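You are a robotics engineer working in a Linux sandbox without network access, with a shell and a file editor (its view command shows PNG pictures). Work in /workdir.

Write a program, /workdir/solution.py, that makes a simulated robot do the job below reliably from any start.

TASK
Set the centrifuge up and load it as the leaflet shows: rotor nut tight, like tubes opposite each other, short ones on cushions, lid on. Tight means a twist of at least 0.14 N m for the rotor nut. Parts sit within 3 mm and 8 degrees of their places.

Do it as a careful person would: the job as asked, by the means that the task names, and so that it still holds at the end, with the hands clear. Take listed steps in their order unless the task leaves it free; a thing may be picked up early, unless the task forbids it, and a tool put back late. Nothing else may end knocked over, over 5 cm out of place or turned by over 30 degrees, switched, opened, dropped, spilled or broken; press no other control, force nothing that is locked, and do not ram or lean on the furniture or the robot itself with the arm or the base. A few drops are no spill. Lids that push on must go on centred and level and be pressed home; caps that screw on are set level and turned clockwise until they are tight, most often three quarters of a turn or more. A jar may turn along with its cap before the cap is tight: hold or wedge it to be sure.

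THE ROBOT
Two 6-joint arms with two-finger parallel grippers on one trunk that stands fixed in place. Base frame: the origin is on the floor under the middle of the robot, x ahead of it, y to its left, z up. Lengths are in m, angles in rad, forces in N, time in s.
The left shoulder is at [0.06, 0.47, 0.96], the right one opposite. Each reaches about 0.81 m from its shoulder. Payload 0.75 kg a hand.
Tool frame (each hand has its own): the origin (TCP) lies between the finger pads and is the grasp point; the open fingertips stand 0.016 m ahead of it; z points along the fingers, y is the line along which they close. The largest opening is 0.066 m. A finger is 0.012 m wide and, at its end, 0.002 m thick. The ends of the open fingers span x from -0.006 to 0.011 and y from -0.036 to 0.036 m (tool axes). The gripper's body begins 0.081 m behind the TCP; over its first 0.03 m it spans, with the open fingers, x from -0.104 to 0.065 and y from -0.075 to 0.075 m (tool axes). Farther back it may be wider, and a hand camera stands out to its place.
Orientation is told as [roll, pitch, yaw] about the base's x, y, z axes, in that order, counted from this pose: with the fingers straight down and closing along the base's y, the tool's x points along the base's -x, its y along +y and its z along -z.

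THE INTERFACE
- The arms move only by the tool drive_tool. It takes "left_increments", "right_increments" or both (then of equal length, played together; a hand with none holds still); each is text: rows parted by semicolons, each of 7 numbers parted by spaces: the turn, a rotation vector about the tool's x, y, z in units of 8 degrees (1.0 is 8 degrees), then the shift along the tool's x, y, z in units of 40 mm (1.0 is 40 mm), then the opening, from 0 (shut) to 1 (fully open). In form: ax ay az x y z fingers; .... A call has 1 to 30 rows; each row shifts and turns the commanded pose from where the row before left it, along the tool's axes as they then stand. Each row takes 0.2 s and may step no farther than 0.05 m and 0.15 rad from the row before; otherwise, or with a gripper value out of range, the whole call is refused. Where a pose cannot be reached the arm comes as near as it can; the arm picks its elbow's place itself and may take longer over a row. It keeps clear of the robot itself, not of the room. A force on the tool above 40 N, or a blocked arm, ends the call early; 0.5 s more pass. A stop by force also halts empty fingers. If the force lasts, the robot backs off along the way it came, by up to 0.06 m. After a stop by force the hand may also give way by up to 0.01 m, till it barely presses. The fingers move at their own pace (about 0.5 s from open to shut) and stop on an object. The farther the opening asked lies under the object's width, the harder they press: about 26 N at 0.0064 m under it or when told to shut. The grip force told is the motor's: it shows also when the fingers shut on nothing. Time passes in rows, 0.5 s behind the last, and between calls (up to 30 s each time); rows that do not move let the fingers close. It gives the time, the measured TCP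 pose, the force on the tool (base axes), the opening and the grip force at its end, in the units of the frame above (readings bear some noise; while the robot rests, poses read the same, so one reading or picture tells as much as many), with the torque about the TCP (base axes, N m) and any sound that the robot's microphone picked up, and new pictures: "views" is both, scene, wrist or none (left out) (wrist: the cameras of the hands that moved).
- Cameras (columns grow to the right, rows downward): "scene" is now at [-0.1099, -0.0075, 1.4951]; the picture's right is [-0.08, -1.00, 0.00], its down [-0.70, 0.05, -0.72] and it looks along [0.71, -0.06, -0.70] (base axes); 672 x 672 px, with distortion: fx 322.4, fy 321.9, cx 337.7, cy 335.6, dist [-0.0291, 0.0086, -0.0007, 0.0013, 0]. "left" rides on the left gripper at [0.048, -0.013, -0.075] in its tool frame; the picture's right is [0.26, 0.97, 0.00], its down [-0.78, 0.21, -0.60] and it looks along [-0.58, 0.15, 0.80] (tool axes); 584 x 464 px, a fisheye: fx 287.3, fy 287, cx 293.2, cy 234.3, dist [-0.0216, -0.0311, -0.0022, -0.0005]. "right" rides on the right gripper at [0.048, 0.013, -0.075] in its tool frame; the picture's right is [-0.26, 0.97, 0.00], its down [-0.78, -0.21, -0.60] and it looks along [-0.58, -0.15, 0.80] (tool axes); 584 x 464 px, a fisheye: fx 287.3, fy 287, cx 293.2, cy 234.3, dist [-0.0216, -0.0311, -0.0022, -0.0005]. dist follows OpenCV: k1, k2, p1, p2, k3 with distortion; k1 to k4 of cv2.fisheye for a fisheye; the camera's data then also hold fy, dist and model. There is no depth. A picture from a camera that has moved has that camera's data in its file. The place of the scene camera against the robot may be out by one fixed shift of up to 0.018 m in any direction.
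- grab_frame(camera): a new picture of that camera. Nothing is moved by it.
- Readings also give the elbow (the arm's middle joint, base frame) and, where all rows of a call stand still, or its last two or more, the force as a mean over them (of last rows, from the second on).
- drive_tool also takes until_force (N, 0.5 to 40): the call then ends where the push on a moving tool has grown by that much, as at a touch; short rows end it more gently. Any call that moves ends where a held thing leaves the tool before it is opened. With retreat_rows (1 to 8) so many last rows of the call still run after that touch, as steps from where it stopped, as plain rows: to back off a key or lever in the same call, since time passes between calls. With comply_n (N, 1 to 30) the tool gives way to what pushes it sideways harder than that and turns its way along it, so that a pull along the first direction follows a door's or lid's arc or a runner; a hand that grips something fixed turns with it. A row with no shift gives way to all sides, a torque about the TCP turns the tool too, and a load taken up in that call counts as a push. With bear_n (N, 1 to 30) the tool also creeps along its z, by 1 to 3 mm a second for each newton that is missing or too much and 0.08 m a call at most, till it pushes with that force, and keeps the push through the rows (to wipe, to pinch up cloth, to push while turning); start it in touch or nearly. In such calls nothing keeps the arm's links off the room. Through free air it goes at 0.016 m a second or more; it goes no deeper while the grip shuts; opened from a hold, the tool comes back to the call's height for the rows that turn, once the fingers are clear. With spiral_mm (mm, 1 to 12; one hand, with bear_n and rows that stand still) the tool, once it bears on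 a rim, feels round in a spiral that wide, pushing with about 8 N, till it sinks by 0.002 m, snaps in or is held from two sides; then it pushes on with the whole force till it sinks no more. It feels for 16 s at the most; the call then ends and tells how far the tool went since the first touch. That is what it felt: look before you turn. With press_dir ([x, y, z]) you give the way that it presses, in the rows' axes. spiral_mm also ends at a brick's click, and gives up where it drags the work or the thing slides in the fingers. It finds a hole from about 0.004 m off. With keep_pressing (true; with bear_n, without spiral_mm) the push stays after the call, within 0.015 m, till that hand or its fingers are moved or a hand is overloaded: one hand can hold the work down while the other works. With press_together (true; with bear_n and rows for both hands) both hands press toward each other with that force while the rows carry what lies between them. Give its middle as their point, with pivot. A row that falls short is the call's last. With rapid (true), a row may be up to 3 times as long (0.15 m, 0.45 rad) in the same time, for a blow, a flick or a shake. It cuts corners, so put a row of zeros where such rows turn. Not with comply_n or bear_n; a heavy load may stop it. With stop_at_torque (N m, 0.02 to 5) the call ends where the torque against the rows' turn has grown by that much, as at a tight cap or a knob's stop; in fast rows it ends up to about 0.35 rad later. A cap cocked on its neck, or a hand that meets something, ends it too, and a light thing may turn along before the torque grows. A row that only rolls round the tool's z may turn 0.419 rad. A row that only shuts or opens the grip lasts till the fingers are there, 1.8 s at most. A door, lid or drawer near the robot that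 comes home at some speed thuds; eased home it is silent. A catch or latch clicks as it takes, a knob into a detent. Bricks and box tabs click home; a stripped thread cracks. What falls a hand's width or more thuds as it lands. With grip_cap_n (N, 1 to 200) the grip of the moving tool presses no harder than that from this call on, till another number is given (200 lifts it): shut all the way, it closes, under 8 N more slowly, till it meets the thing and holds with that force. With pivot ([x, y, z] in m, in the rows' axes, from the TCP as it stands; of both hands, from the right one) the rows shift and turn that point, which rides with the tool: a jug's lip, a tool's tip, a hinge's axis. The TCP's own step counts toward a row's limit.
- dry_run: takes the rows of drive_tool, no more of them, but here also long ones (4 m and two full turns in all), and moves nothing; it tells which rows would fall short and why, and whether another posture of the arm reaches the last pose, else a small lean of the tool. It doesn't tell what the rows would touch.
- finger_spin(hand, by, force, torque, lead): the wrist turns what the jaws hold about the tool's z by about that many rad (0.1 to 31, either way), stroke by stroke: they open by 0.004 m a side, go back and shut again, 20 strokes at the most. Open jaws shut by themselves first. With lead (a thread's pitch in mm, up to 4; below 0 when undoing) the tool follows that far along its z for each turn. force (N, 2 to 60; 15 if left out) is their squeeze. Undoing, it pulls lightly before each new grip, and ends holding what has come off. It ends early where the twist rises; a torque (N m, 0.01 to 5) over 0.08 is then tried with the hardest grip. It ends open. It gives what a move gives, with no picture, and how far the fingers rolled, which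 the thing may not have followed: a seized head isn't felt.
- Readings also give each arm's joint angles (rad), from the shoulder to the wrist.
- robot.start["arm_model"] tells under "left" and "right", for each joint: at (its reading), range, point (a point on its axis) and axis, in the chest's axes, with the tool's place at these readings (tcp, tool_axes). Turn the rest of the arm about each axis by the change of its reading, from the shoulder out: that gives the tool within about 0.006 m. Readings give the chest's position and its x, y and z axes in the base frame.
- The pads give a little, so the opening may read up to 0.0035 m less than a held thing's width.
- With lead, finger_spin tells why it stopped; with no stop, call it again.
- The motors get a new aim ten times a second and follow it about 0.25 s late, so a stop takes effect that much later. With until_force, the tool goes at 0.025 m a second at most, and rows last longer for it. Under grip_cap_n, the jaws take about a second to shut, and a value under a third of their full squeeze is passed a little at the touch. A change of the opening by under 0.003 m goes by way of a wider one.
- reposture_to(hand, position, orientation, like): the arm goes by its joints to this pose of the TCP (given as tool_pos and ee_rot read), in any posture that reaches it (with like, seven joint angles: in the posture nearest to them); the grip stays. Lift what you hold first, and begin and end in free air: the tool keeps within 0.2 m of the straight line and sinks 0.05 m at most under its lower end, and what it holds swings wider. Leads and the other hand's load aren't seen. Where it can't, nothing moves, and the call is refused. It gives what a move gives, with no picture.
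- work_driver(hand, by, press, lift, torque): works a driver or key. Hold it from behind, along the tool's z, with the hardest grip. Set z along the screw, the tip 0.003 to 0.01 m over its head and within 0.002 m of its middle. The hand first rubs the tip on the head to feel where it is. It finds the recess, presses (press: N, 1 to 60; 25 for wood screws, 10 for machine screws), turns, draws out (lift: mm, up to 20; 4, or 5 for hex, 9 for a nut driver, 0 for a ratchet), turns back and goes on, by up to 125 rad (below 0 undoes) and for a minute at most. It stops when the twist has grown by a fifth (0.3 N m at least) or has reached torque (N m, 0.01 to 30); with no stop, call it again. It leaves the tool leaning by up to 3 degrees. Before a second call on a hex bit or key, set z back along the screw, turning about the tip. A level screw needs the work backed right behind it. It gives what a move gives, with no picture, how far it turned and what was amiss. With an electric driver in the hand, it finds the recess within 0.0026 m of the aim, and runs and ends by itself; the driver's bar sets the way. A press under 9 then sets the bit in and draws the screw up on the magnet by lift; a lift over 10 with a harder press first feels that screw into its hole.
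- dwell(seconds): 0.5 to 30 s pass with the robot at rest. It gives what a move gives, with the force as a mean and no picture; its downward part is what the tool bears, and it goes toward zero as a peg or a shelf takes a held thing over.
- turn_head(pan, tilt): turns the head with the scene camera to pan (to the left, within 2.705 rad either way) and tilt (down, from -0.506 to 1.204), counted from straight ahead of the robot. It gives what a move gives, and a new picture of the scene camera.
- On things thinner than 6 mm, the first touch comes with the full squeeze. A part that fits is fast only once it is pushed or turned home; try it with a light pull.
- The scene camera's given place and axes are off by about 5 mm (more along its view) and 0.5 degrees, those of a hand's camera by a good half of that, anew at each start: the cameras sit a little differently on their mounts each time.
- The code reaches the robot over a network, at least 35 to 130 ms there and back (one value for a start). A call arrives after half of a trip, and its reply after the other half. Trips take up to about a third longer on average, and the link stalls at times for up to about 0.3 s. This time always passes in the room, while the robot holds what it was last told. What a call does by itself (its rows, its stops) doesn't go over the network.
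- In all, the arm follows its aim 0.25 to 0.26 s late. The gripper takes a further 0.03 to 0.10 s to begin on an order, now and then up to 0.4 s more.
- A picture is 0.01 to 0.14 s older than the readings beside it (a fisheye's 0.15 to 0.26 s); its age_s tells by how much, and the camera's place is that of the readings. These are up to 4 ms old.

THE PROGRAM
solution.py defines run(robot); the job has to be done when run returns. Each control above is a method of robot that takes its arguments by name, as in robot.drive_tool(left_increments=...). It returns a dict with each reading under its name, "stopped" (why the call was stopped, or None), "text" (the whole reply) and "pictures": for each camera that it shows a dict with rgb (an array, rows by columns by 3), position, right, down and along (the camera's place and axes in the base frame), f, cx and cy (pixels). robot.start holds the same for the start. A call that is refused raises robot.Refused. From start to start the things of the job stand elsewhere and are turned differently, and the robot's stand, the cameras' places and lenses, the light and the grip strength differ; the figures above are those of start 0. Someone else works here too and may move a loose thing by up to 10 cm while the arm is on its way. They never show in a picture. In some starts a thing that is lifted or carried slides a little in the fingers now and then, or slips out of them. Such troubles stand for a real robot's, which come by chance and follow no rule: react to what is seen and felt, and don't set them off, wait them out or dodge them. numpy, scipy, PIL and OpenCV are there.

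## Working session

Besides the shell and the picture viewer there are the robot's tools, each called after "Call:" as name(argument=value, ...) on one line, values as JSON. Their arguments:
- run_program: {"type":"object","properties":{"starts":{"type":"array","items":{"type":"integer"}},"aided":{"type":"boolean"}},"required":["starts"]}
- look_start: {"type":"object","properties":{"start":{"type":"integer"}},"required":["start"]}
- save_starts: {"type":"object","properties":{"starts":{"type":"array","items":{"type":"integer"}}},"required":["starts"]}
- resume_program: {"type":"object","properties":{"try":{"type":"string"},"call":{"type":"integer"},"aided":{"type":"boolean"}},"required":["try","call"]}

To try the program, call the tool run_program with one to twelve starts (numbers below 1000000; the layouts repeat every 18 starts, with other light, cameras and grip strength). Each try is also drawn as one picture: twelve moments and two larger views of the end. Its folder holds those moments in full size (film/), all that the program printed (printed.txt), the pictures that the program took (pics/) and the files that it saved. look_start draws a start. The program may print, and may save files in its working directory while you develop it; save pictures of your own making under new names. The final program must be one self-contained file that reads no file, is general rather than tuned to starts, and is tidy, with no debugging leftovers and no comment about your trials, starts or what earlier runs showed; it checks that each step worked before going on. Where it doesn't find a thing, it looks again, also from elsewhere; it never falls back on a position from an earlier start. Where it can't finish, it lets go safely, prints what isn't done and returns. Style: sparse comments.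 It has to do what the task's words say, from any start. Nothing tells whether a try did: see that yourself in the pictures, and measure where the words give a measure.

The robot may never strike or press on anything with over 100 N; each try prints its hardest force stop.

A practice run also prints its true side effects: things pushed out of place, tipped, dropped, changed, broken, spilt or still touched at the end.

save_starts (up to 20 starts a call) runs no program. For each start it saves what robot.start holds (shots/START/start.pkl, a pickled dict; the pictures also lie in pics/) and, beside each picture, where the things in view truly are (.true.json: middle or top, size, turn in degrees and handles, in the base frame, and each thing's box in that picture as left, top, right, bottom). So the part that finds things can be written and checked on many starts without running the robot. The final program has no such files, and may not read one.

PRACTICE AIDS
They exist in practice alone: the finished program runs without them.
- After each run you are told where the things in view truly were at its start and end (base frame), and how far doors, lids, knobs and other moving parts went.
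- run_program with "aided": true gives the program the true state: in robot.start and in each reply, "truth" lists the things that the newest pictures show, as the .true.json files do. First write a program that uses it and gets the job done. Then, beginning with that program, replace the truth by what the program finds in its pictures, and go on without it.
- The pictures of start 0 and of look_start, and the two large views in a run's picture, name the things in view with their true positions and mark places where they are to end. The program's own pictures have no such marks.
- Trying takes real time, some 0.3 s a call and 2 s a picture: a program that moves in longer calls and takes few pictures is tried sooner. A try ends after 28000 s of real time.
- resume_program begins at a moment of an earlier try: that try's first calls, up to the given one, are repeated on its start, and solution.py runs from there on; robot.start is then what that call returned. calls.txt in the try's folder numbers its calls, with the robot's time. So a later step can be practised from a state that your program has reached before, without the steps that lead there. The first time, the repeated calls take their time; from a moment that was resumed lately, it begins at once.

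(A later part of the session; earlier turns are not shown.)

```bash
cd /workdir && cat src/p5_bench.py src/p6_plan.py
```

```text
# ---------------------------------------------------------------- what stands on the table

def likeness(view, kind, T):
    """How well the best blob of a picture fits a part in a pose, and that blob."""
    middle = carry(T, kind.middle)
    blobs = view.blobs(kind.hue)
    if not blobs or view.at(view.blind, view.project(middle)):
        return 0.0, None
    expected = Blob(view.project(carry(T, kind.patch)))
    size = np.linalg.norm(expected.axes)
    leeway = view.f[0] * (0.012 + 0.005 / norm(middle - pos(view.T))) + 0.15 * size
    misfits = [(norm(b.middle - expected.middle) / leeway) ** 2
               + (np.linalg.norm(b.axes - expected.axes) / (0.16 * size + 0.5)) ** 2 for b in blobs]
    return np.exp(-min(misfits)) * min(1, size / 8), blobs[int(np.argmin(misfits))]


class Bench:
    def __init__(self):
        self.machine, self.leaflet, self.trays, self.parts = Part(None, None), None, [], []
        self.missed = []

    def all(self, kind, seated=False):
        return [p for p in self.parts if p.kind is kind and p.seated == seated]

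    def floor(self, points):
        """The height of the surface under points."""
        height = np.zeros(np.shape(points)[:-1])
        for tray in self.trays:
            height[(abs(carry(inv(tray), points)[..., :2]) < TRAY_HALF).all(-1)] = TRAY_FLOOR
        P = carry(inv(self.machine.T), points)[..., :2]
        height[(abs(P - BODY_MIDDLE) < BODY_HALF).all(-1)] = DECK
        height[norm(P) < BOWL] = SHAFT_TOP if self.all(ROTOR, True) else BOWL_FLOOR
        return TABLE + height

    def gap(self, points, without=(), limit=0.03):
        """How far points are from everything but the table top, up to a limit."""
        P = np.reshape(points, (-1, 3))
        gap = np.minimum(box_gap(P[:, 0] - 0.17, P[:, 2] - 0.9), limit)
        if self.leaflet is not None:
            gap = np.minimum(gap, leaflet_gap(carry(inv(self.leaflet), P)))
        low = np.flatnonzero(P[:, 2] < TABLE + 0.165 + limit)
        solids = ([(self.machine.T, 0.24, machine_gap)] + [(tray, 0.2, tray_gap) for tray in self.trays]
                  + [(p.T, np.hypot(p.kind.radius, p.kind.length), p.kind.gap) for p in self.parts if p not in without])
        P = P[low]
        squares = (P ** 2).sum(1)
        for T, reach, solid in solids:
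            near = squares - 2 * P @ pos(T) + pos(T) @ pos(T) < (reach + limit) ** 2
            if near.any():
                gap[low[near]] = np.minimum(gap[low[near]], solid(carry(inv(T), P[near])))
        return gap.reshape(np.shape(points)[:-1])

    def landmark(self, eye):
        """The outline of the centrifuge, with its rotor once that is in."""
        rotor = self.all(ROTOR, True)
        if not rotor:
            return machine_outline(eye)
        T = inv(self.machine.T) @ rotor[0].T
        E = placed(T, rotor_outline(carry(inv(T), eye)))
        return np.vstack([rim_outline(eye), label_outline(eye), E[seen_through(E, eye, RECESS - 2 * MM, DECK)]])

    def in_sight(self, view, part):
        return (not view.at(view.blind, view.project(part.middle()))
                and self.gap(np.linspace(part.middle(), pos(view.T), 60), [part]).min() > 0)

    def unhidden(self, view, part):
        """A picture without the places where other things stand in front of a part."""
        def away(thing):
            return norm(thing.middle() - pos(view.T))

        hulls = [hull for p in self.parts if p is not part and p.kind.radius < 0.05 and away(p) < away(part) for hull in p.hulls()]
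        if machine_gap(carry(inv(self.machine.T), np.linspace(pos(part.T), pos(view.T), 40))).min() < 0 and not self.aboard(part):
            hulls.append(carry(self.machine.T, BODY_CORNERS))
        return view.without(hulls)

    def aboard(self, part):
        return self.floor(part.middle()) > TABLE + TRAY_RIM

    def forget(self, part):
        self.parts.remove(part)
        self.missed.append(part)

    def guesses(self, view, blob, kind):
        """Poses in which a part could rest so as to show as a blob."""
        rests = [(kind.middle[2], [np.eye(4)])]
        if kind.lies:
            rests.append((kind.radius, rz(np.arange(12 if kind.length > 0.03 else 6) * 30 * DEG) @ ry(np.pi / 2)))
        for (height, turns), level in itertools.product(rests, (0, TRAY_FLOOR, BOWL_FLOOR, SHAFT_TOP, DECK)):
            P = view.on_level(blob.middle, TABLE + level + height)
            size = blob.area * (norm(P - pos(view.T)) / view.f[0]) ** 2 / (np.ptp(kind.patch[:, 0]) * np.ptp(kind.patch, axis=0)[1:])
            if (size.max() > 0.4 and size.min() < 2 and abs(self.floor(P) - TABLE - level) < MM and 0.23 < P[0] < 0.85
                    and (level == SHAFT_TOP or self.gap(P) > min(kind.grip_radius, height) / 2)):
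                for R in turns:
                    T = move(P) @ R @ move(-kind.middle)
                    yield move(P - view.on_level(Blob(view.project(carry(T, kind.patch))).middle, P[2])) @ T

    def find(self, views, kind, least):
        """Adds the parts of a kind that the pictures show and that are not yet known."""
        known = [likeness(view, p.kind, p.T) for view in views for p in self.parts if p.kind.hue == kind.hue]
        used, options, found = {blob for score, blob in known if score > 0.1}, [], []
        for view in views:
            for blob in view.blobs(kind.hue):
                guesses = [] if blob in used else [(likeness(view, kind, T)[0], T) for T in self.guesses(view, blob, kind)]
                guesses.sort(key=lambda guess: -guess[0] * (1 + axis(guess[1])[2]))
                options += [(T, [likeness(v, kind, T) for v in views]) for score, T in guesses[:3] if score > 0.25]
        while options:
            scores = [sum(s for s, blob in marks if blob not in used) * (0.75 + 0.25 * axis(T)[2]) for T, marks in options]
            T, marks = options.pop(int(np.argmax(scores)))
            surplus = sum(p.kind is kind for p in self.parts) >= kind.count
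            if max(scores) < least * (1 + 0.1 * len(views) * surplus):
                break
            part = Part(kind, T)
            seen = [(v, blob) for v, (s, blob) in zip(views, marks) if s > 0.1 and blob not in used]
            used |= {blob for _, blob in seen}
            matched = self.refine(sorted((v for v, _ in seen), key=lambda v: norm(pos(v.T) - pos(T)))[:3], part, 6 * MM)
            part.score = max(scores), matched  #D
            misled = sum(p.kind is kind and norm(p.middle() - part.middle()) < 0.012 for p in self.missed)
            if misled < 3 and (self.gap(part.middle()) > 2 * MM or self.floor(part.middle()) == TABLE + SHAFT_TOP):
                self.parts.append(part)
                found.append(part)
        return found

    def refine(self, views, part, reach):
        """Fits a resting part to pictures. Returns the share of its outline that was matched."""
        kind, about, shifts = part.kind, move(part.middle()), steps(reach, max(reach / 6, 1.5 * MM))
        if part.lying():
            part.T = search(views, kind.outline, part.T, grid(0, 0, steps(np.pi, 0.1), shifts[::2], shifts[::2], 0), about)
        turns = steps(0.52, 0.08) if kind is ROTOR else 0
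        T = search(views, kind.outline, part.T, grid(0, 0, turns, shifts, shifts, 0), about)
        sway = 5 if kind is ROTOR or part.lying() else 1.5
        part.T, matched = fit(views, kind.outline, T, spread([sway, sway, 10], [5, 5, 1.5]), move(carry(T, kind.middle)))
        return matched


# ---------------------------------------------------------------- choosing grips, ways and viewpoints

PAD = np.array([0.0037, 0, 0.0115])
TILTS, TURNS = steps(90 * DEG, 5 * DEG), np.arange(24) * 15 * DEG
AWKWARD = (TILTS[:, None] / DEG / 50) ** 2 + (TILTS[:, None] < -0.1)
EASY, HOPELESS = 5, 45
GAPE, CARRY_HEIGHT = 0.010, TABLE + 0.14


class Seat:
    """A part's place on a host. Heights count up its axis: the rims that it passes on its way in, where it is let go,
    and how far in it must have got by then. Seated, it is out of sight up to sunk."""

    def __init__(self, kind, host, local, rims, release, enough, sunk=0.0, gape=0.008):
        self.kind, self.host, self.local, self.part = kind, host, local, None
        self.rims, self.release, self.enough, self.sunk, self.gape = rims, release, enough, sunk, gape

    def pose(self, height=0.0):
        return self.host.T @ self.local @ move(0, 0, height)

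    def offset(self, part):
        return pos(inv(self.pose()) @ part.T)

    def showing(self, height):
        def outline(eye):
            E = self.kind.outline(eye)
            return E[E[:, 2] + height > self.sunk - MM] if self.sunk else E
        return outline


class Stopover(Seat):
    """A place to stand a part on for a while."""

    def __init__(self, kind, point):
        super().__init__(kind, Part(None, move(point)), np.eye(4), (0.0,), -0.008, 0.007, gape=0.022)


def first(option):
    return option[0]


def raised(T, floor):
    """Tool poses, lifted a little where the fingertips would touch a surface."""
    tips = carry(T, finger_hulls(0.02)[0][:4])[..., 2].min(-1)
    return move(0, 0, np.clip(floor + 2 * MM - tips, 0, 4 * MM)) @ T


def grips(kind):
    """The tool in a part's frame, for all tilts about the line of the pads and all turns round the part."""
    return raised(move(0, 0, kind.grip_height) @ rz(TURNS) @ ry(np.pi - TILTS[:, None]) @ move(-PAD), 0)


def strain(q):
    nearness = np.minimum(q - LOW, HIGH - q)
    cost = 3 * np.exp(-np.maximum(nearness, 0) / 0.08).sum(-1) + 0.1 * abs(q[..., 3]) + 0.05 * abs(q[..., 5])
    return np.where(nearness.min(-1) > 0, cost, np.inf)


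def standoff(T):
    """The pose from which the camera sees a grip's place from clear above everything."""
    back = T @ move(0, 0, -min(0.1 / max(-axis(T)[2], 0.1), 0.17))
    return move(0, 0, max(0.02, CARRY_HEIGHT + 0.02 - back[2, 3])) @ back


class Planner:
    def __init__(self, bench):
        self.bench = bench

    def crowding(self, arm, poses, opening, without):
        """Grows from 0 to 10 as the hand's margin to its surroundings is used up."""
        P = hand_points(arm.side, opening)
        margin = 3 * MM + 0.08 * np.minimum(0.0165 - P[:, 2], 0.12)
        W = carry(poses, P)
        gap = np.minimum(self.bench.gap(W, without, 0.013), W[..., 2] - TABLE + 2 * MM)
        return 10 * np.maximum(1 - gap / margin, 0).max(-1) ** 2

    def cost(self, arm, stages, opening, without=(), extra=0.0):
        cost = np.max([strain(arm.joints(T)) for T in stages], 0) + extra
        for T in stages:
            hopeful = cost < HOPELESS
            if hopeful.any():
                cost[hopeful] += self.crowding(arm, T[hopeful], opening, without)
        return cost

    def grasps(self, part):
        T = part.T @ grips(part.kind)
        return raised(T, self.bench.floor(part.middle())) if part.lying() else T

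    def pick_costs(self, arm, part, without=()):
        T = self.grasps(part)
        extra = (0.3 * strain(arm.joints(move(0, 0, 0.06) @ T)) + np.where(axis(T)[..., 2] < -0.2, 0, np.inf)
                 + 30 * np.maximum(abs(T[..., 2, 1]) - abs(axis(part.T)[2]) * 0.2, 0) ** 2)
        if part.kind is ROTOR:
            extra[:, abs(wrap(TURNS + 90 * DEG, 60 * DEG)) > DEG] = np.inf
        return self.cost(arm, [T], 2 * part.kind.grip_radius + GAPE, [part, *without], extra)

    def hold_costs(self, arm, seat, holds, without):
        stages = [seat.pose(height) @ holds for height in (max(seat.release, 0), seat.rims[0] + 0.02)]
        return self.cost(arm, stages, 2 * seat.kind.grip_radius + seat.gape, without, np.where(axis(stages[0])[..., 2] < -0.2, 0, np.inf))

    def put_costs(self, arm, seat, without):
        """What each grip will cost at a seat, where the part may be turned about its axis."""
        period = 4 if seat.kind is ROTOR else 1
        cost = self.hold_costs(arm, seat, grips(seat.kind), without).reshape(len(TILTS), -1, period).min(1)
        return np.tile(cost, len(TURNS) // period) + AWKWARD

    def grip(self, arm, part, seat):
        """The cost and the tool pose of the best grip that takes a part to a seat."""
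        T = self.grasps(part)
        cost = self.pick_costs(arm, part) + self.put_costs(arm, seat, [part])
        best = np.unravel_index(np.argmin(cost + 0.05 * abs(arm.joints(T) - arm.q).sum(-1)), cost.shape)
        return cost[best], T[best]

    def spin(self, arm, seat):
        """The cost and the turn about its axis with which the held part is best put in its seat."""
        spins = rz(TURNS[::4] if seat.kind is ROTOR else TURNS)
        cost = self.hold_costs(arm, seat, spins @ inv(arm.hold), [arm.held])
        best = np.argmin(cost + 0.05 * abs(arm.joints(seat.pose() @ spins @ inv(arm.hold)) - arm.q).sum(-1))
        return cost[best], spins[best]

    def stopovers(self, part, deck=True):
        """Free places on the table, on the trays and on the corners of the centrifuge."""
        bench, M = self.bench, self.bench.machine.T
        P = pos(grid(0, 0, 0, np.arange(0.29, 0.66, 0.02), steps(0.54, 0.02), 0))
        P = P[(abs(P[:, 1] - M[1, 3]) > np.where(P[:, 0] > M[0, 3], 0.25, 0.17)) & (norm(P - part.middle() * [1, 1, 0]) > 0.13)]
        P[:, 2] = bench.floor(P)
        points = []
        for side in (P[:, 1] > M[1, 3], P[:, 1] < M[1, 3]):
            room = (bench.gap(P + 0.008 * UP, [part], 0.07) - 0.03 * norm(P - [0.42, M[1, 3], TABLE])) * side
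            for _ in range(6):
                if room.max() > part.kind.radius:
                    points.append(P[room.argmax()])
                    room[norm(P - points[-1]) < 0.08] = 0
        if deck and part.kind.radius < 0.02:
            corners = carry(M, [[x, y, DECK] for x in (-0.094, 0.094) for y in (-0.094, 0.094)])
            points += list(corners[bench.gap(corners + 0.022 * UP, [part]) > 0.02])
        return [Stopover(part.kind, point) for point in points]

    def relay(self, arms, part, onward=None, deck=True):
        """The cost, arm, part and place of the best move to somewhere from which a part is handier."""
        picks, options = {arm: self.pick_costs(arm, part) for arm in arms}, [(np.inf, None, part, None)]
        for place in self.stopovers(part, deck):
            there = Part(part.kind, place.pose())
            for arm in (a for a in arms if picks[a].min() < min(options, key=first)[0]):
                now = (picks[arm] + self.put_costs(arm, place, [part])).min()
                if now < min(options, key=first)[0]:
                    later = min((self.pick_costs(a, there, [part]) + (onward[a] if onward else AWKWARD)).min() for a in arms)
                    options.append((max(now, later) + 0.2 * min(now, later), arm, part, place))
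        return min(options, key=first)

    def clearing(self, arms, part):
        """The best move of a neighbour that is in the way of taking a part."""
        near = [p for p in self.bench.parts if not p.seated and p is not part and norm(p.middle() - part.middle()) < 0.16]
        tables = {arm: self.pick_costs(arm, part, near) + AWKWARD + 0.02 * np.minimum(self.pick_costs(arm, part), 99) for arm in arms}
        arm = min(arms, key=lambda a: tables[a].min())
        T = self.grasps(part).reshape(-1, 4, 4)[tables[arm].argmin()]
        hand = carry(T, hand_points(arm.side, 2 * part.kind.grip_radius + GAPE))
        gap, blocker = min([(p.kind.gap(carry(inv(p.T), hand)).min(), p) for p in near] + [(0.01, None)], key=first)
        if blocker is None:
            return np.inf, None, part, None
        cost, *rest = self.relay(arms, blocker, deck=False)
        return max(cost, tables[arm].min()), *rest

    def next_move(self, arms, seats):
        """The arm, part and place of the easiest move that brings the filling of some seats nearer."""
        parts = [p for p in self.bench.parts if not p.seated and any(p.kind is seat.kind for seat in seats)]
        picks = {(arm, part): self.pick_costs(arm, part) for arm in arms for part in parts}
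        puts = {(arm, seat): self.put_costs(arm, seat, parts) for arm in arms for seat in seats}
        costs = np.array([[[(picks[arm, part] + puts[arm, seat]).min() if part.kind is seat.kind else np.inf
                            for arm in arms] for seat in seats] for part in parts])
        match = [[part.kind is not seat.kind for seat in seats] for part in parts]
        pairs = zip(*linear_sum_assignment(np.minimum(costs.min(2), 15) + 100 * np.array(match)))
        i, j = min(((i, j) for i, j in pairs if not match[i][j]), key=lambda pair: costs[pair].min())
        options = [(costs[i, j].min(), arms[costs[i, j].argmin()], parts[i], seats[j])]
        if options[0][0] > EASY:
            cost, *rest = self.relay(arms, parts[i], {arm: puts[arm, seats[j]] for arm in arms})
            options.append((cost + 3, *rest))
        if min(options, key=first)[0] > EASY + 3:
            cost, *rest = self.clearing(arms, parts[i])
            options.append((cost + 5, *rest))
        note('options', parts[i].kind.name, pos(parts[i].T).round(3), [(round(o[0], 1), o[1] and o[1].side[0], o[2].kind.name, o[3] and pos(o[3].pose()).round(3).tolist()) for o in options])  #D
        cost, *best = min(options, key=first)
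        if cost > HOPELESS:
            raise Trouble('no hand can get at the %s' % parts[i].kind.name)
        return best

    def room_needed(self, arms):
        """How far the centrifuge must come forward for a hand to get at each part behind it."""
        bench, M = self.bench, self.bench.machine.T
        most = carry(M, BODY_CORNERS)[:, 0].min() - 0.19
        shifts = [shift for shift in (0, 0.02, 0.038, 0.055, 0.07, 0.085, 0.1) if shift < most + 0.005]
        shut_in = [p for p in bench.parts if p.middle()[0] > M[0, 3] + 0.05 and abs(p.middle()[1] - M[1, 3]) < 0.25]
        costs = {part: [] for part in shut_in}
        for shift in shifts:
            bench.machine.T = move(-shift, 0, 0) @ M
            if min(machine_gap(carry(inv(bench.machine.T), [p.middle() for p in bench.parts]))) < 0.02 and shift:
                break
            for part in (p for p in shut_in if min(costs[p], default=np.inf) > EASY - 1):
                costs[part].append(min((self.pick_costs(arm, part, bench.parts) + AWKWARD).min() for arm in arms))
        bench.machine.T = M
        note('room', [(p.kind.name, np.round(c, 1).tolist()) for p, c in costs.items() if len(c) > 1])  #D
        needs = {part: shifts[np.argmin(np.array(c) + 50 * np.array(shifts[:len(c)]))] for part, c in costs.items()}
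        return {part: shift for part, shift in needs.items() if shift and costs[part][0] > EASY + 1}

    def apart(self, arm, q, other, other_q):
        """The gap between two arms for each of the first one's postures, against all of the other's."""
        def cloud(a, joints):
            hand = carry(a.pose(joints), hand_points(a.side, a.opening)[::7])
            return np.concatenate([hand, a.forearm(joints)], 1), np.repeat([0.01, 0.045], [hand.shape[1], 7])

        (P, r), (Q, s) = cloud(arm, np.atleast_2d(q)), cloud(other, np.atleast_2d(other_q))
        return np.array([(cdist(points, Q.reshape(-1, 3)) - r[:, None] - np.tile(s, len(Q))).min() for points in P])

    def headroom(self, arm, q):
        P = hand_points(arm.side, max(arm.opening, arm.grip * STROKE))[::2]
        if arm.held:
            P = np.vstack([P, carry(arm.hold, np.vstack(arm.held.kind.hulls))])
        W = carry(arm.pose(q), P)
        return np.minimum(self.bench.gap(W, [arm.held]), W[..., 2] - TABLE - 0.09).min(-1)

    def way(self, arm, goal):
        """Joint angles from here to a goal, arching as high as needed to clear everything."""
        s = np.linspace(0, 1, int(abs(goal - arm.q).max() / 0.06) + 4)[:, None]
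        options = []
        for rise in (0, 0.08, 0.16, 0.28, 0.45):
            path = arm.q + s * (goal - arm.q) - rise * np.sqrt(4 * s * (1 - s)) * np.eye(6)[1]
            room = self.headroom(arm, path)
            options.append((room[1:-1].min(), path[1:]))
            if options[-1][0] >= min(0.025, room[0] - MM, room[-1] - MM):
                break
        return max(options, key=first)[1]

    def viewpoints(self, arm, target, distance):
        """Postures that show a point from clear above the table, and how steeply each looks down."""
        toward = target - SHOULDER[arm.side]
        turn, tilt, roll = np.array(list(itertools.product(steps(0.6, 0.3), np.arange(-0.45, 1.3, 0.15), steps(2.6, 0.65)))).T
        R = aim(np.arctan2(toward[1], toward[0]) + turn, tilt) @ rz(roll)
        C = R @ arm.mount @ rx(0.12)
        q = arm.joints(move(target - pos(C) - distance * axis(C)) @ R)
        good = (slack(q) > 0.05) & (axis(C)[:, 2] < -0.5)
        P = carry(arm.pose(q[good]), hand_points(arm.side, STROKE)[::5])
        good[good] = ((P[..., 2].min(1) > CARRY_HEIGHT) & (self.bench.gap(P).min(1) > 0.029)
                      & (abs(P[..., 1]).max(1) < max(0.58, abs(target[1]) + 0.08)))
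        return q[good], -axis(C)[good, 2]
```

```bash
cd /workdir && cat src/p7_see.py
```

```text
# ---------------------------------------------------------------- moving about and looking

def neutral(view, machine):
    """The camera's colour cast, from the grey bowl."""
    colour = np.median(view.at(view.rgb, view.project(carry(machine, hoop(0.06, BOWL_FLOOR, 60, ANY)[:, :3]))), 0)
    return colour / colour.mean()


def spot_machine(view, near, reach):
    """The centrifuge's pose by its recess and its label, searched for round a point."""
    shifts = grid(0, 0, 0, *(steps(r, 5 * MM if r > 0.15 else 4 * MM) for r in reach), 0)
    T = search([view], lambda eye: hoop(RECESS, DECK, 60, DARK), move(near), shifts)
    return search([view], label_outline, T, grid(0, 0, steps(np.pi, 0.03), 0, 0, 0))


class Station:
    def __init__(self, robot):
        self.robot, self.bench = robot, Bench()
        self.planner, self.arms = Planner(self.bench), [Arm(robot, side) for side in SHOULDER]
        self.arms[0].twin, self.arms[1].twin = self.arms[::-1]
        self.scene_white, self.scene_fix, self.watcher = 1.0, np.eye(4), None

    def home(self, arm):
        return arm.joints(move(SHOULDER[arm.side] + [0.22, 0, 0.09]) @ aim(0, 0))

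    def nearest(self, point):
        return min(self.arms, key=lambda arm: norm(point - SHOULDER[arm.side]))

    def travel(self, arm, goal, opening=None):
        twin = arm.twin
        for _ in range(3):
            path = self.planner.way(arm, np.clip(goal, LOW, HIGH))
            if self.planner.apart(arm, path[::2], twin, twin.q).min() < 0.04:
                twin.follow(self.planner.way(twin, self.home(twin)))
                self.watcher = None
            if opening is not None:
                arm.grip = opening / STROKE
            if not arm.follow(path, 0.7 if arm.held else 1.1):
                return
            self.lift(arm)
        raise Trouble('the %s arm was stopped on its way' % arm.side)

    def lift(self, arm, first_step=0.01 * UP):
        T = move(first_step) @ arm.pose()
        lowest = carry(T @ arm.hold, np.vstack(arm.held.kind.hulls))[:, 2].min() if arm.held else T[2, 3] - 0.03
        arm.glide(T, move(0, 0, max(0.005, CARRY_HEIGHT - lowest)) @ T)

    def park(self, arm):
        if abs(arm.q - self.home(arm)).max() > 0.1:
            self.travel(arm, self.home(arm))

    def overview(self):
        view = View(self.robot.grab_frame(camera='scene')['pictures']['scene'], self.scene_white)
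        view.T = self.scene_fix @ view.T
        return view.without([hull for arm in self.arms for hull in arm.hulls()])

    def wake(self):
        for arm in self.arms:
            arm.reposture(self.home(arm))
            arm.find_mount()

    def find_machine(self):
        for pan, tilt in ((0, 0.85), (0.3, 0.8), (-0.3, 0.8)):
            picture = self.robot.turn_head(pan=pan, tilt=tilt)['pictures']['scene']
            view = View(picture)
            T = spot_machine(view, [0.45, 0, TABLE], (0.2, 0.4))
            T, matched = fit([view], machine_outline, T, spread([0, 0, 5], [20, 20, 0]), spans=(4, 3, 2, 2))
            if matched > 0.6:
                self.bench.machine.T, self.scene_white = T, neutral(view, T)
                return View(picture, self.scene_white)
        raise Trouble('the centrifuge was not found')

    def find_furniture(self, view):
        bench, y = self.bench, self.bench.machine.T[1, 3]
        shifts = steps(0.08, 8 * MM), steps(0.13, 8 * MM), 0
        bench.leaflet = search([view], leaflet_outline, move(0.77, y, TABLE), grid(0, 0, steps(0.28, 0.04), *shifts))
        turns = np.concatenate([steps(0.2, 0.04), steps(0.2, 0.04) + np.pi])
        bench.trays = [search([view], tray_outline, move(0.45, y + side, TABLE), grid(0, 0, turns, *shifts))
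                       for side in (0.33, -0.33)]

    def calibrate(self):
        """Fits the arms' errors and the centrifuge's place to all sightings of it."""
        machine = self.bench.machine

        def residuals(x):
            M, found = move(x[0], x[1], TABLE) @ rz(x[2]), [(x[:2] - pos(machine.T)[:2]) / 0.02]
            for arm, errors in zip(self.arms, x[3:].reshape(2, -1)):
                found.append(errors / ERROR_SPREAD)
                if arm.sightings:
                    q, camera = map(np.array, zip(*arm.sightings))
                    miss = untwist(inv(M @ camera) @ true_pose(arm.side, q, errors) @ arm.mount)
                    found.append((miss / spread(0.25, 1)).ravel())
            return np.concatenate(found)

        x = np.concatenate([pos(machine.T)[:2], [heading(machine.T)], *(arm.errors for arm in self.arms)])
        x = least_squares(residuals, x, loss='soft_l1', f_scale=2, x_scale=0.01, max_nfev=12).x
        machine.T = move(x[0], x[1], TABLE) @ rz(x[2])
        for arm, errors in zip(self.arms, x[3:].reshape(2, -1)):
            arm.errors = errors

    def get_bearings(self, arm):
        """Looks at the centrifuge from postures far apart, to learn what the arm's readings miss."""
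        views, visited, machine = [], [], self.bench.machine
        for _ in range(10):
            q, steep = self.planner.viewpoints(arm, pos(machine.T) + 0.08 * UP, 0.24 if arm.sightings else 0.31)
            novelty = cdist(q * [3, 3, 2, 1, 1.5, 0.6], np.array(visited) * [3, 3, 2, 1, 1.5, 0.6]).min(1) if visited else -strain(q)
            visited.append(q[np.argmax(novelty - 0.4 * strain(q) - 0.05 * abs(q - arm.q).sum(1) + np.minimum(steep, 0.75) * 4)])
            self.travel(arm, visited[-1])
            view, reach = arm.look(), 0.17 if len(arm.sightings) < 2 else 0.05
            turns = steps(reach, 0.014)
            T = search([view], machine_outline, machine.T, grid(turns, turns, steps(0.7 * reach, 0.03), 0, 0, steps(reach / 8, 0.02)), view.T)
            T, matched = fit([view], machine_outline, T, spread(4, 20), view.T, (12, 8, 6, 4, 3, 2, 2), machine.T)
            note('bearing', arm.side, round(matched, 2), len(view.outline(machine_outline, T)), six(inv(view.T) @ T @ inv(machine.T) @ view.T))  #D
            if matched > 0.85 and len(view.outline(machine_outline, T)) > 120:
                if not arm.sightings:
                    arm.white = neutral(view, T)
                else:
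                    views.append((view, inv(T) @ view.T))
                arm.sightings.append((arm.q, inv(T) @ view.T))
                self.calibrate()
            if len(arm.sightings) >= 6:
                return views
        raise Trouble('the %s hand camera could not make out the centrifuge' % arm.side)

    def look_at(self, arm, target, distance, shun=()):
        q, steep = self.planner.viewpoints(arm, target, distance)
        if not len(q):
            return []
        cost = 4 * (1 - steep) + 0.3 * strain(q) + 0.1 * abs(q - arm.q).sum(1)
        for view in shun:
            cost += 2 * np.exp(-(norm(pos(arm.pose(q) @ arm.mount) - pos(view.T)) / 0.1) ** 2)
        arm.fix = np.eye(4)
        self.travel(arm, q[cost.argmin()], None if arm.held else STROKE)
        return [arm.look()]

    def sweep(self, arm, shun=()):
        y, places = self.bench.machine.T[1, 3], ((0.64, 0.08), (0.65, 0.28), (0.62, 0.48), (0.38, 0.48), (0.38, 0.27))
        return [view for x, side in places
                for view in self.look_at(arm, np.array([x, y - MIRROR[arm.side] * side, TABLE]), 0.32, shun)]

    def survey(self):
        self.wake()
        scene = self.find_machine()
        self.find_furniture(scene)
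        told, views, sightings = self.bench.machine.T, [], []
        for arm in self.arms:
            sightings += self.get_bearings(arm)
            self.park(self.arms[0])
        self.scene_fix = self.bench.machine.T @ inv(told)
        scene.T, self.bench.leaflet = self.scene_fix @ scene.T, self.scene_fix @ self.bench.leaflet
        for view, camera in sightings:
            view.T = self.bench.machine.T @ camera
        for arm in self.arms[::-1]:
            views += self.sweep(arm)
            self.park(arm)
        for i, tray in enumerate(self.scene_fix @ np.array(self.bench.trays)):
            near = [view for view in views if norm(pos(view.T) - pos(tray)) < 0.42]
            self.bench.trays[i] = fit(near, tray_outline, tray, spread([0, 0, 3], [10, 10, 0]), spans=(10, 7, 5, 3))[0]
        for kind in KINDS:
            self.bench.find([scene, *views, *(view for view, _ in sightings)], kind, 0.6)
        note('machine', six(self.bench.machine.T), [(e.errors[18:] / MM).round(1) for e in self.arms])  #D
        for p in self.bench.parts: note('part', p.kind.name, np.round(p.score, 2), six(p.T))  #D

    def hunt(self, kind):
        """Looks for missing parts, first round where one was last, then all over the table."""
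        bench, views = self.bench, []

        def searches():
            for last in [p.middle() for p in bench.missed if p.kind is kind][-1:] * 3:
                yield self.look_at(self.nearest(last), np.array([*last[:2], bench.floor(last)]), 0.3, views)
            for arm in self.arms * 2:
                yield self.sweep(arm, views) + self.look_at(arm, pos(bench.machine.T) + BOWL_FLOOR * UP, 0.3, views)
                self.park(arm)
                yield [self.overview()]

        search_on = searches()
        while sum(p.kind is kind for p in bench.parts) < kind.count:
            new = next(search_on, None)
            if new is None:
                raise Trouble('the %s was not found' % kind.name)
            views += new
            for p in bench.find(views, kind, 0.5):  #D
                note('hunted', kind.name, len(views), six(p.T), p.score)  #D

    def notice(self, view, wanted):
        """Brings the other loose parts up to date with a picture."""
        bench = self.bench
        for part in [p for p in bench.parts if not p.seated and p is not wanted]:
            if norm(part.middle() - pos(view.T)) > 0.3 or not bench.in_sight(view, part):
                continue
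            patch = view.project(carry(part.T, part.kind.patch))
            if likeness(view, part.kind, part.T)[0] > 0.2 and part.kind.radius < 0.05:
                bench.refine([view], part, 3 * MM)
            elif not view.at(view.blind, patch).any():
                if view.at(view.mask(part.kind.hue), 0.7 * patch + 0.3 * patch.mean(0)).mean() < 0.1:
                    note('gone', part.kind.name, six(part.T))  #D
                    bench.forget(part)
        for kind in KINDS:
            if sum(p.kind is kind for p in bench.parts) < kind.count:
                for p in bench.find([view], kind, 0.5):  #D
                    note('new', kind.name, six(p.T), p.score)  #D

    def uncluttered(self, view):
        things = [p for p in self.bench.parts if p.kind not in (ROTOR, LID) and self.bench.aboard(p) or p.kind is ROTOR and not p.seated]
        return view.without([hull for p in things for hull in p.hulls()] + view.arm.twin.hulls())

    def anchor(self, view):
        """Corrects a hand's pose by where its camera sees the centrifuge."""
        arm, M, clear = view.arm, self.bench.machine.T, self.uncluttered(view)
        T, matched = fit([clear], self.bench.landmark, M, spread(0.7, 3), view.T, (9, 6, 4, 3, 2, 2))
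        if matched < 0.7:
            turns = steps(0.045, 0.015)
            T = search([clear], self.bench.landmark, M, grid(turns, turns, turns[1::2], 0, 0, steps(0.008, 0.008)), view.T)
            T, matched = fit([clear], self.bench.landmark, T, spread(1, 4), view.T, prior=M)
        note('  anchor', arm.side, round(matched, 2), len(clear.outline(self.bench.landmark, T)), six(inv(view.T) @ T @ inv(M) @ view.T))  #D
        show('anchor', clear, self.bench.landmark, T)  #D
        if matched < 0.55 or len(clear.outline(self.bench.landmark, T)) < 40:
            return False
        arm.fix, view.T = M @ inv(T) @ arm.fix, M @ inv(T) @ view.T
        if arm.held:
            arm.held.T = arm.pose() @ arm.hold
        return True

    def relocate(self, arm, near):
        """Finds the centrifuge anew once it has moved, and takes along what is in it."""
        bench, views = self.bench, []
        for reach in (0.03, 0.11, 0.11):
            views += self.look_at(arm, near + 0.08 * UP, 0.26 + reach / 2, views)
            for view in views[-1:]:
                view = view.without(arm.held.hulls() if arm.held else [])
                T, matched = fit([view], bench.landmark, spot_machine(view, near, (reach, reach)), spread([1, 1, 5], [10, 10, 3]), spans=(9, 6, 4, 3, 2, 2))
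                note('relocate', round(matched, 2), six(inv(bench.machine.T) @ T))  #D
                if matched > 0.6:
                    shift = move(*pos(T)[:2], TABLE) @ rz(heading(T)) @ inv(bench.machine.T)
                    for part in [p for p in bench.parts if bench.aboard(p) and p is not arm.held] + [bench.machine]:
                        part.T = shift @ part.T
                    return
        raise Trouble('the centrifuge was lost from sight')

    def watch(self, arm, busy):
        """Brings an idle arm to where its camera sees into the bowl, clear of the other's postures."""
        q, steep = self.planner.viewpoints(arm, pos(self.bench.machine.T) + DECK * UP, 0.27)
        cost = 6 * abs(steep - 0.7) + 0.3 * strain(q) + 0.15 * abs(q - arm.q).sum(1) + 8 * norm(pos(arm.pose(q)) - SHOULDER[arm.side])
        for goal in q[np.argsort(cost)[:40]]:
            if self.planner.apart(arm, goal, arm.twin, busy)[0] > 0.05:
                if abs(goal - arm.q).max() > 0.15 or self.watcher is not arm:
                    arm.fix = np.eye(4)
                    self.travel(arm, goal, STROKE)
                self.watcher = arm
                return
        self.watcher = None
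        self.park(arm)

    def sight(self, arm):
        """Pictures of the bowl from a working hand and from the watching one, each set right by the centrifuge."""
        views = [view for view in (a.look() for a in (arm, arm.twin) if a in (arm, self.watcher)) if self.anchor(view)]
        return [view if view.arm is arm else view.without(arm.hulls()) for view in views]
```

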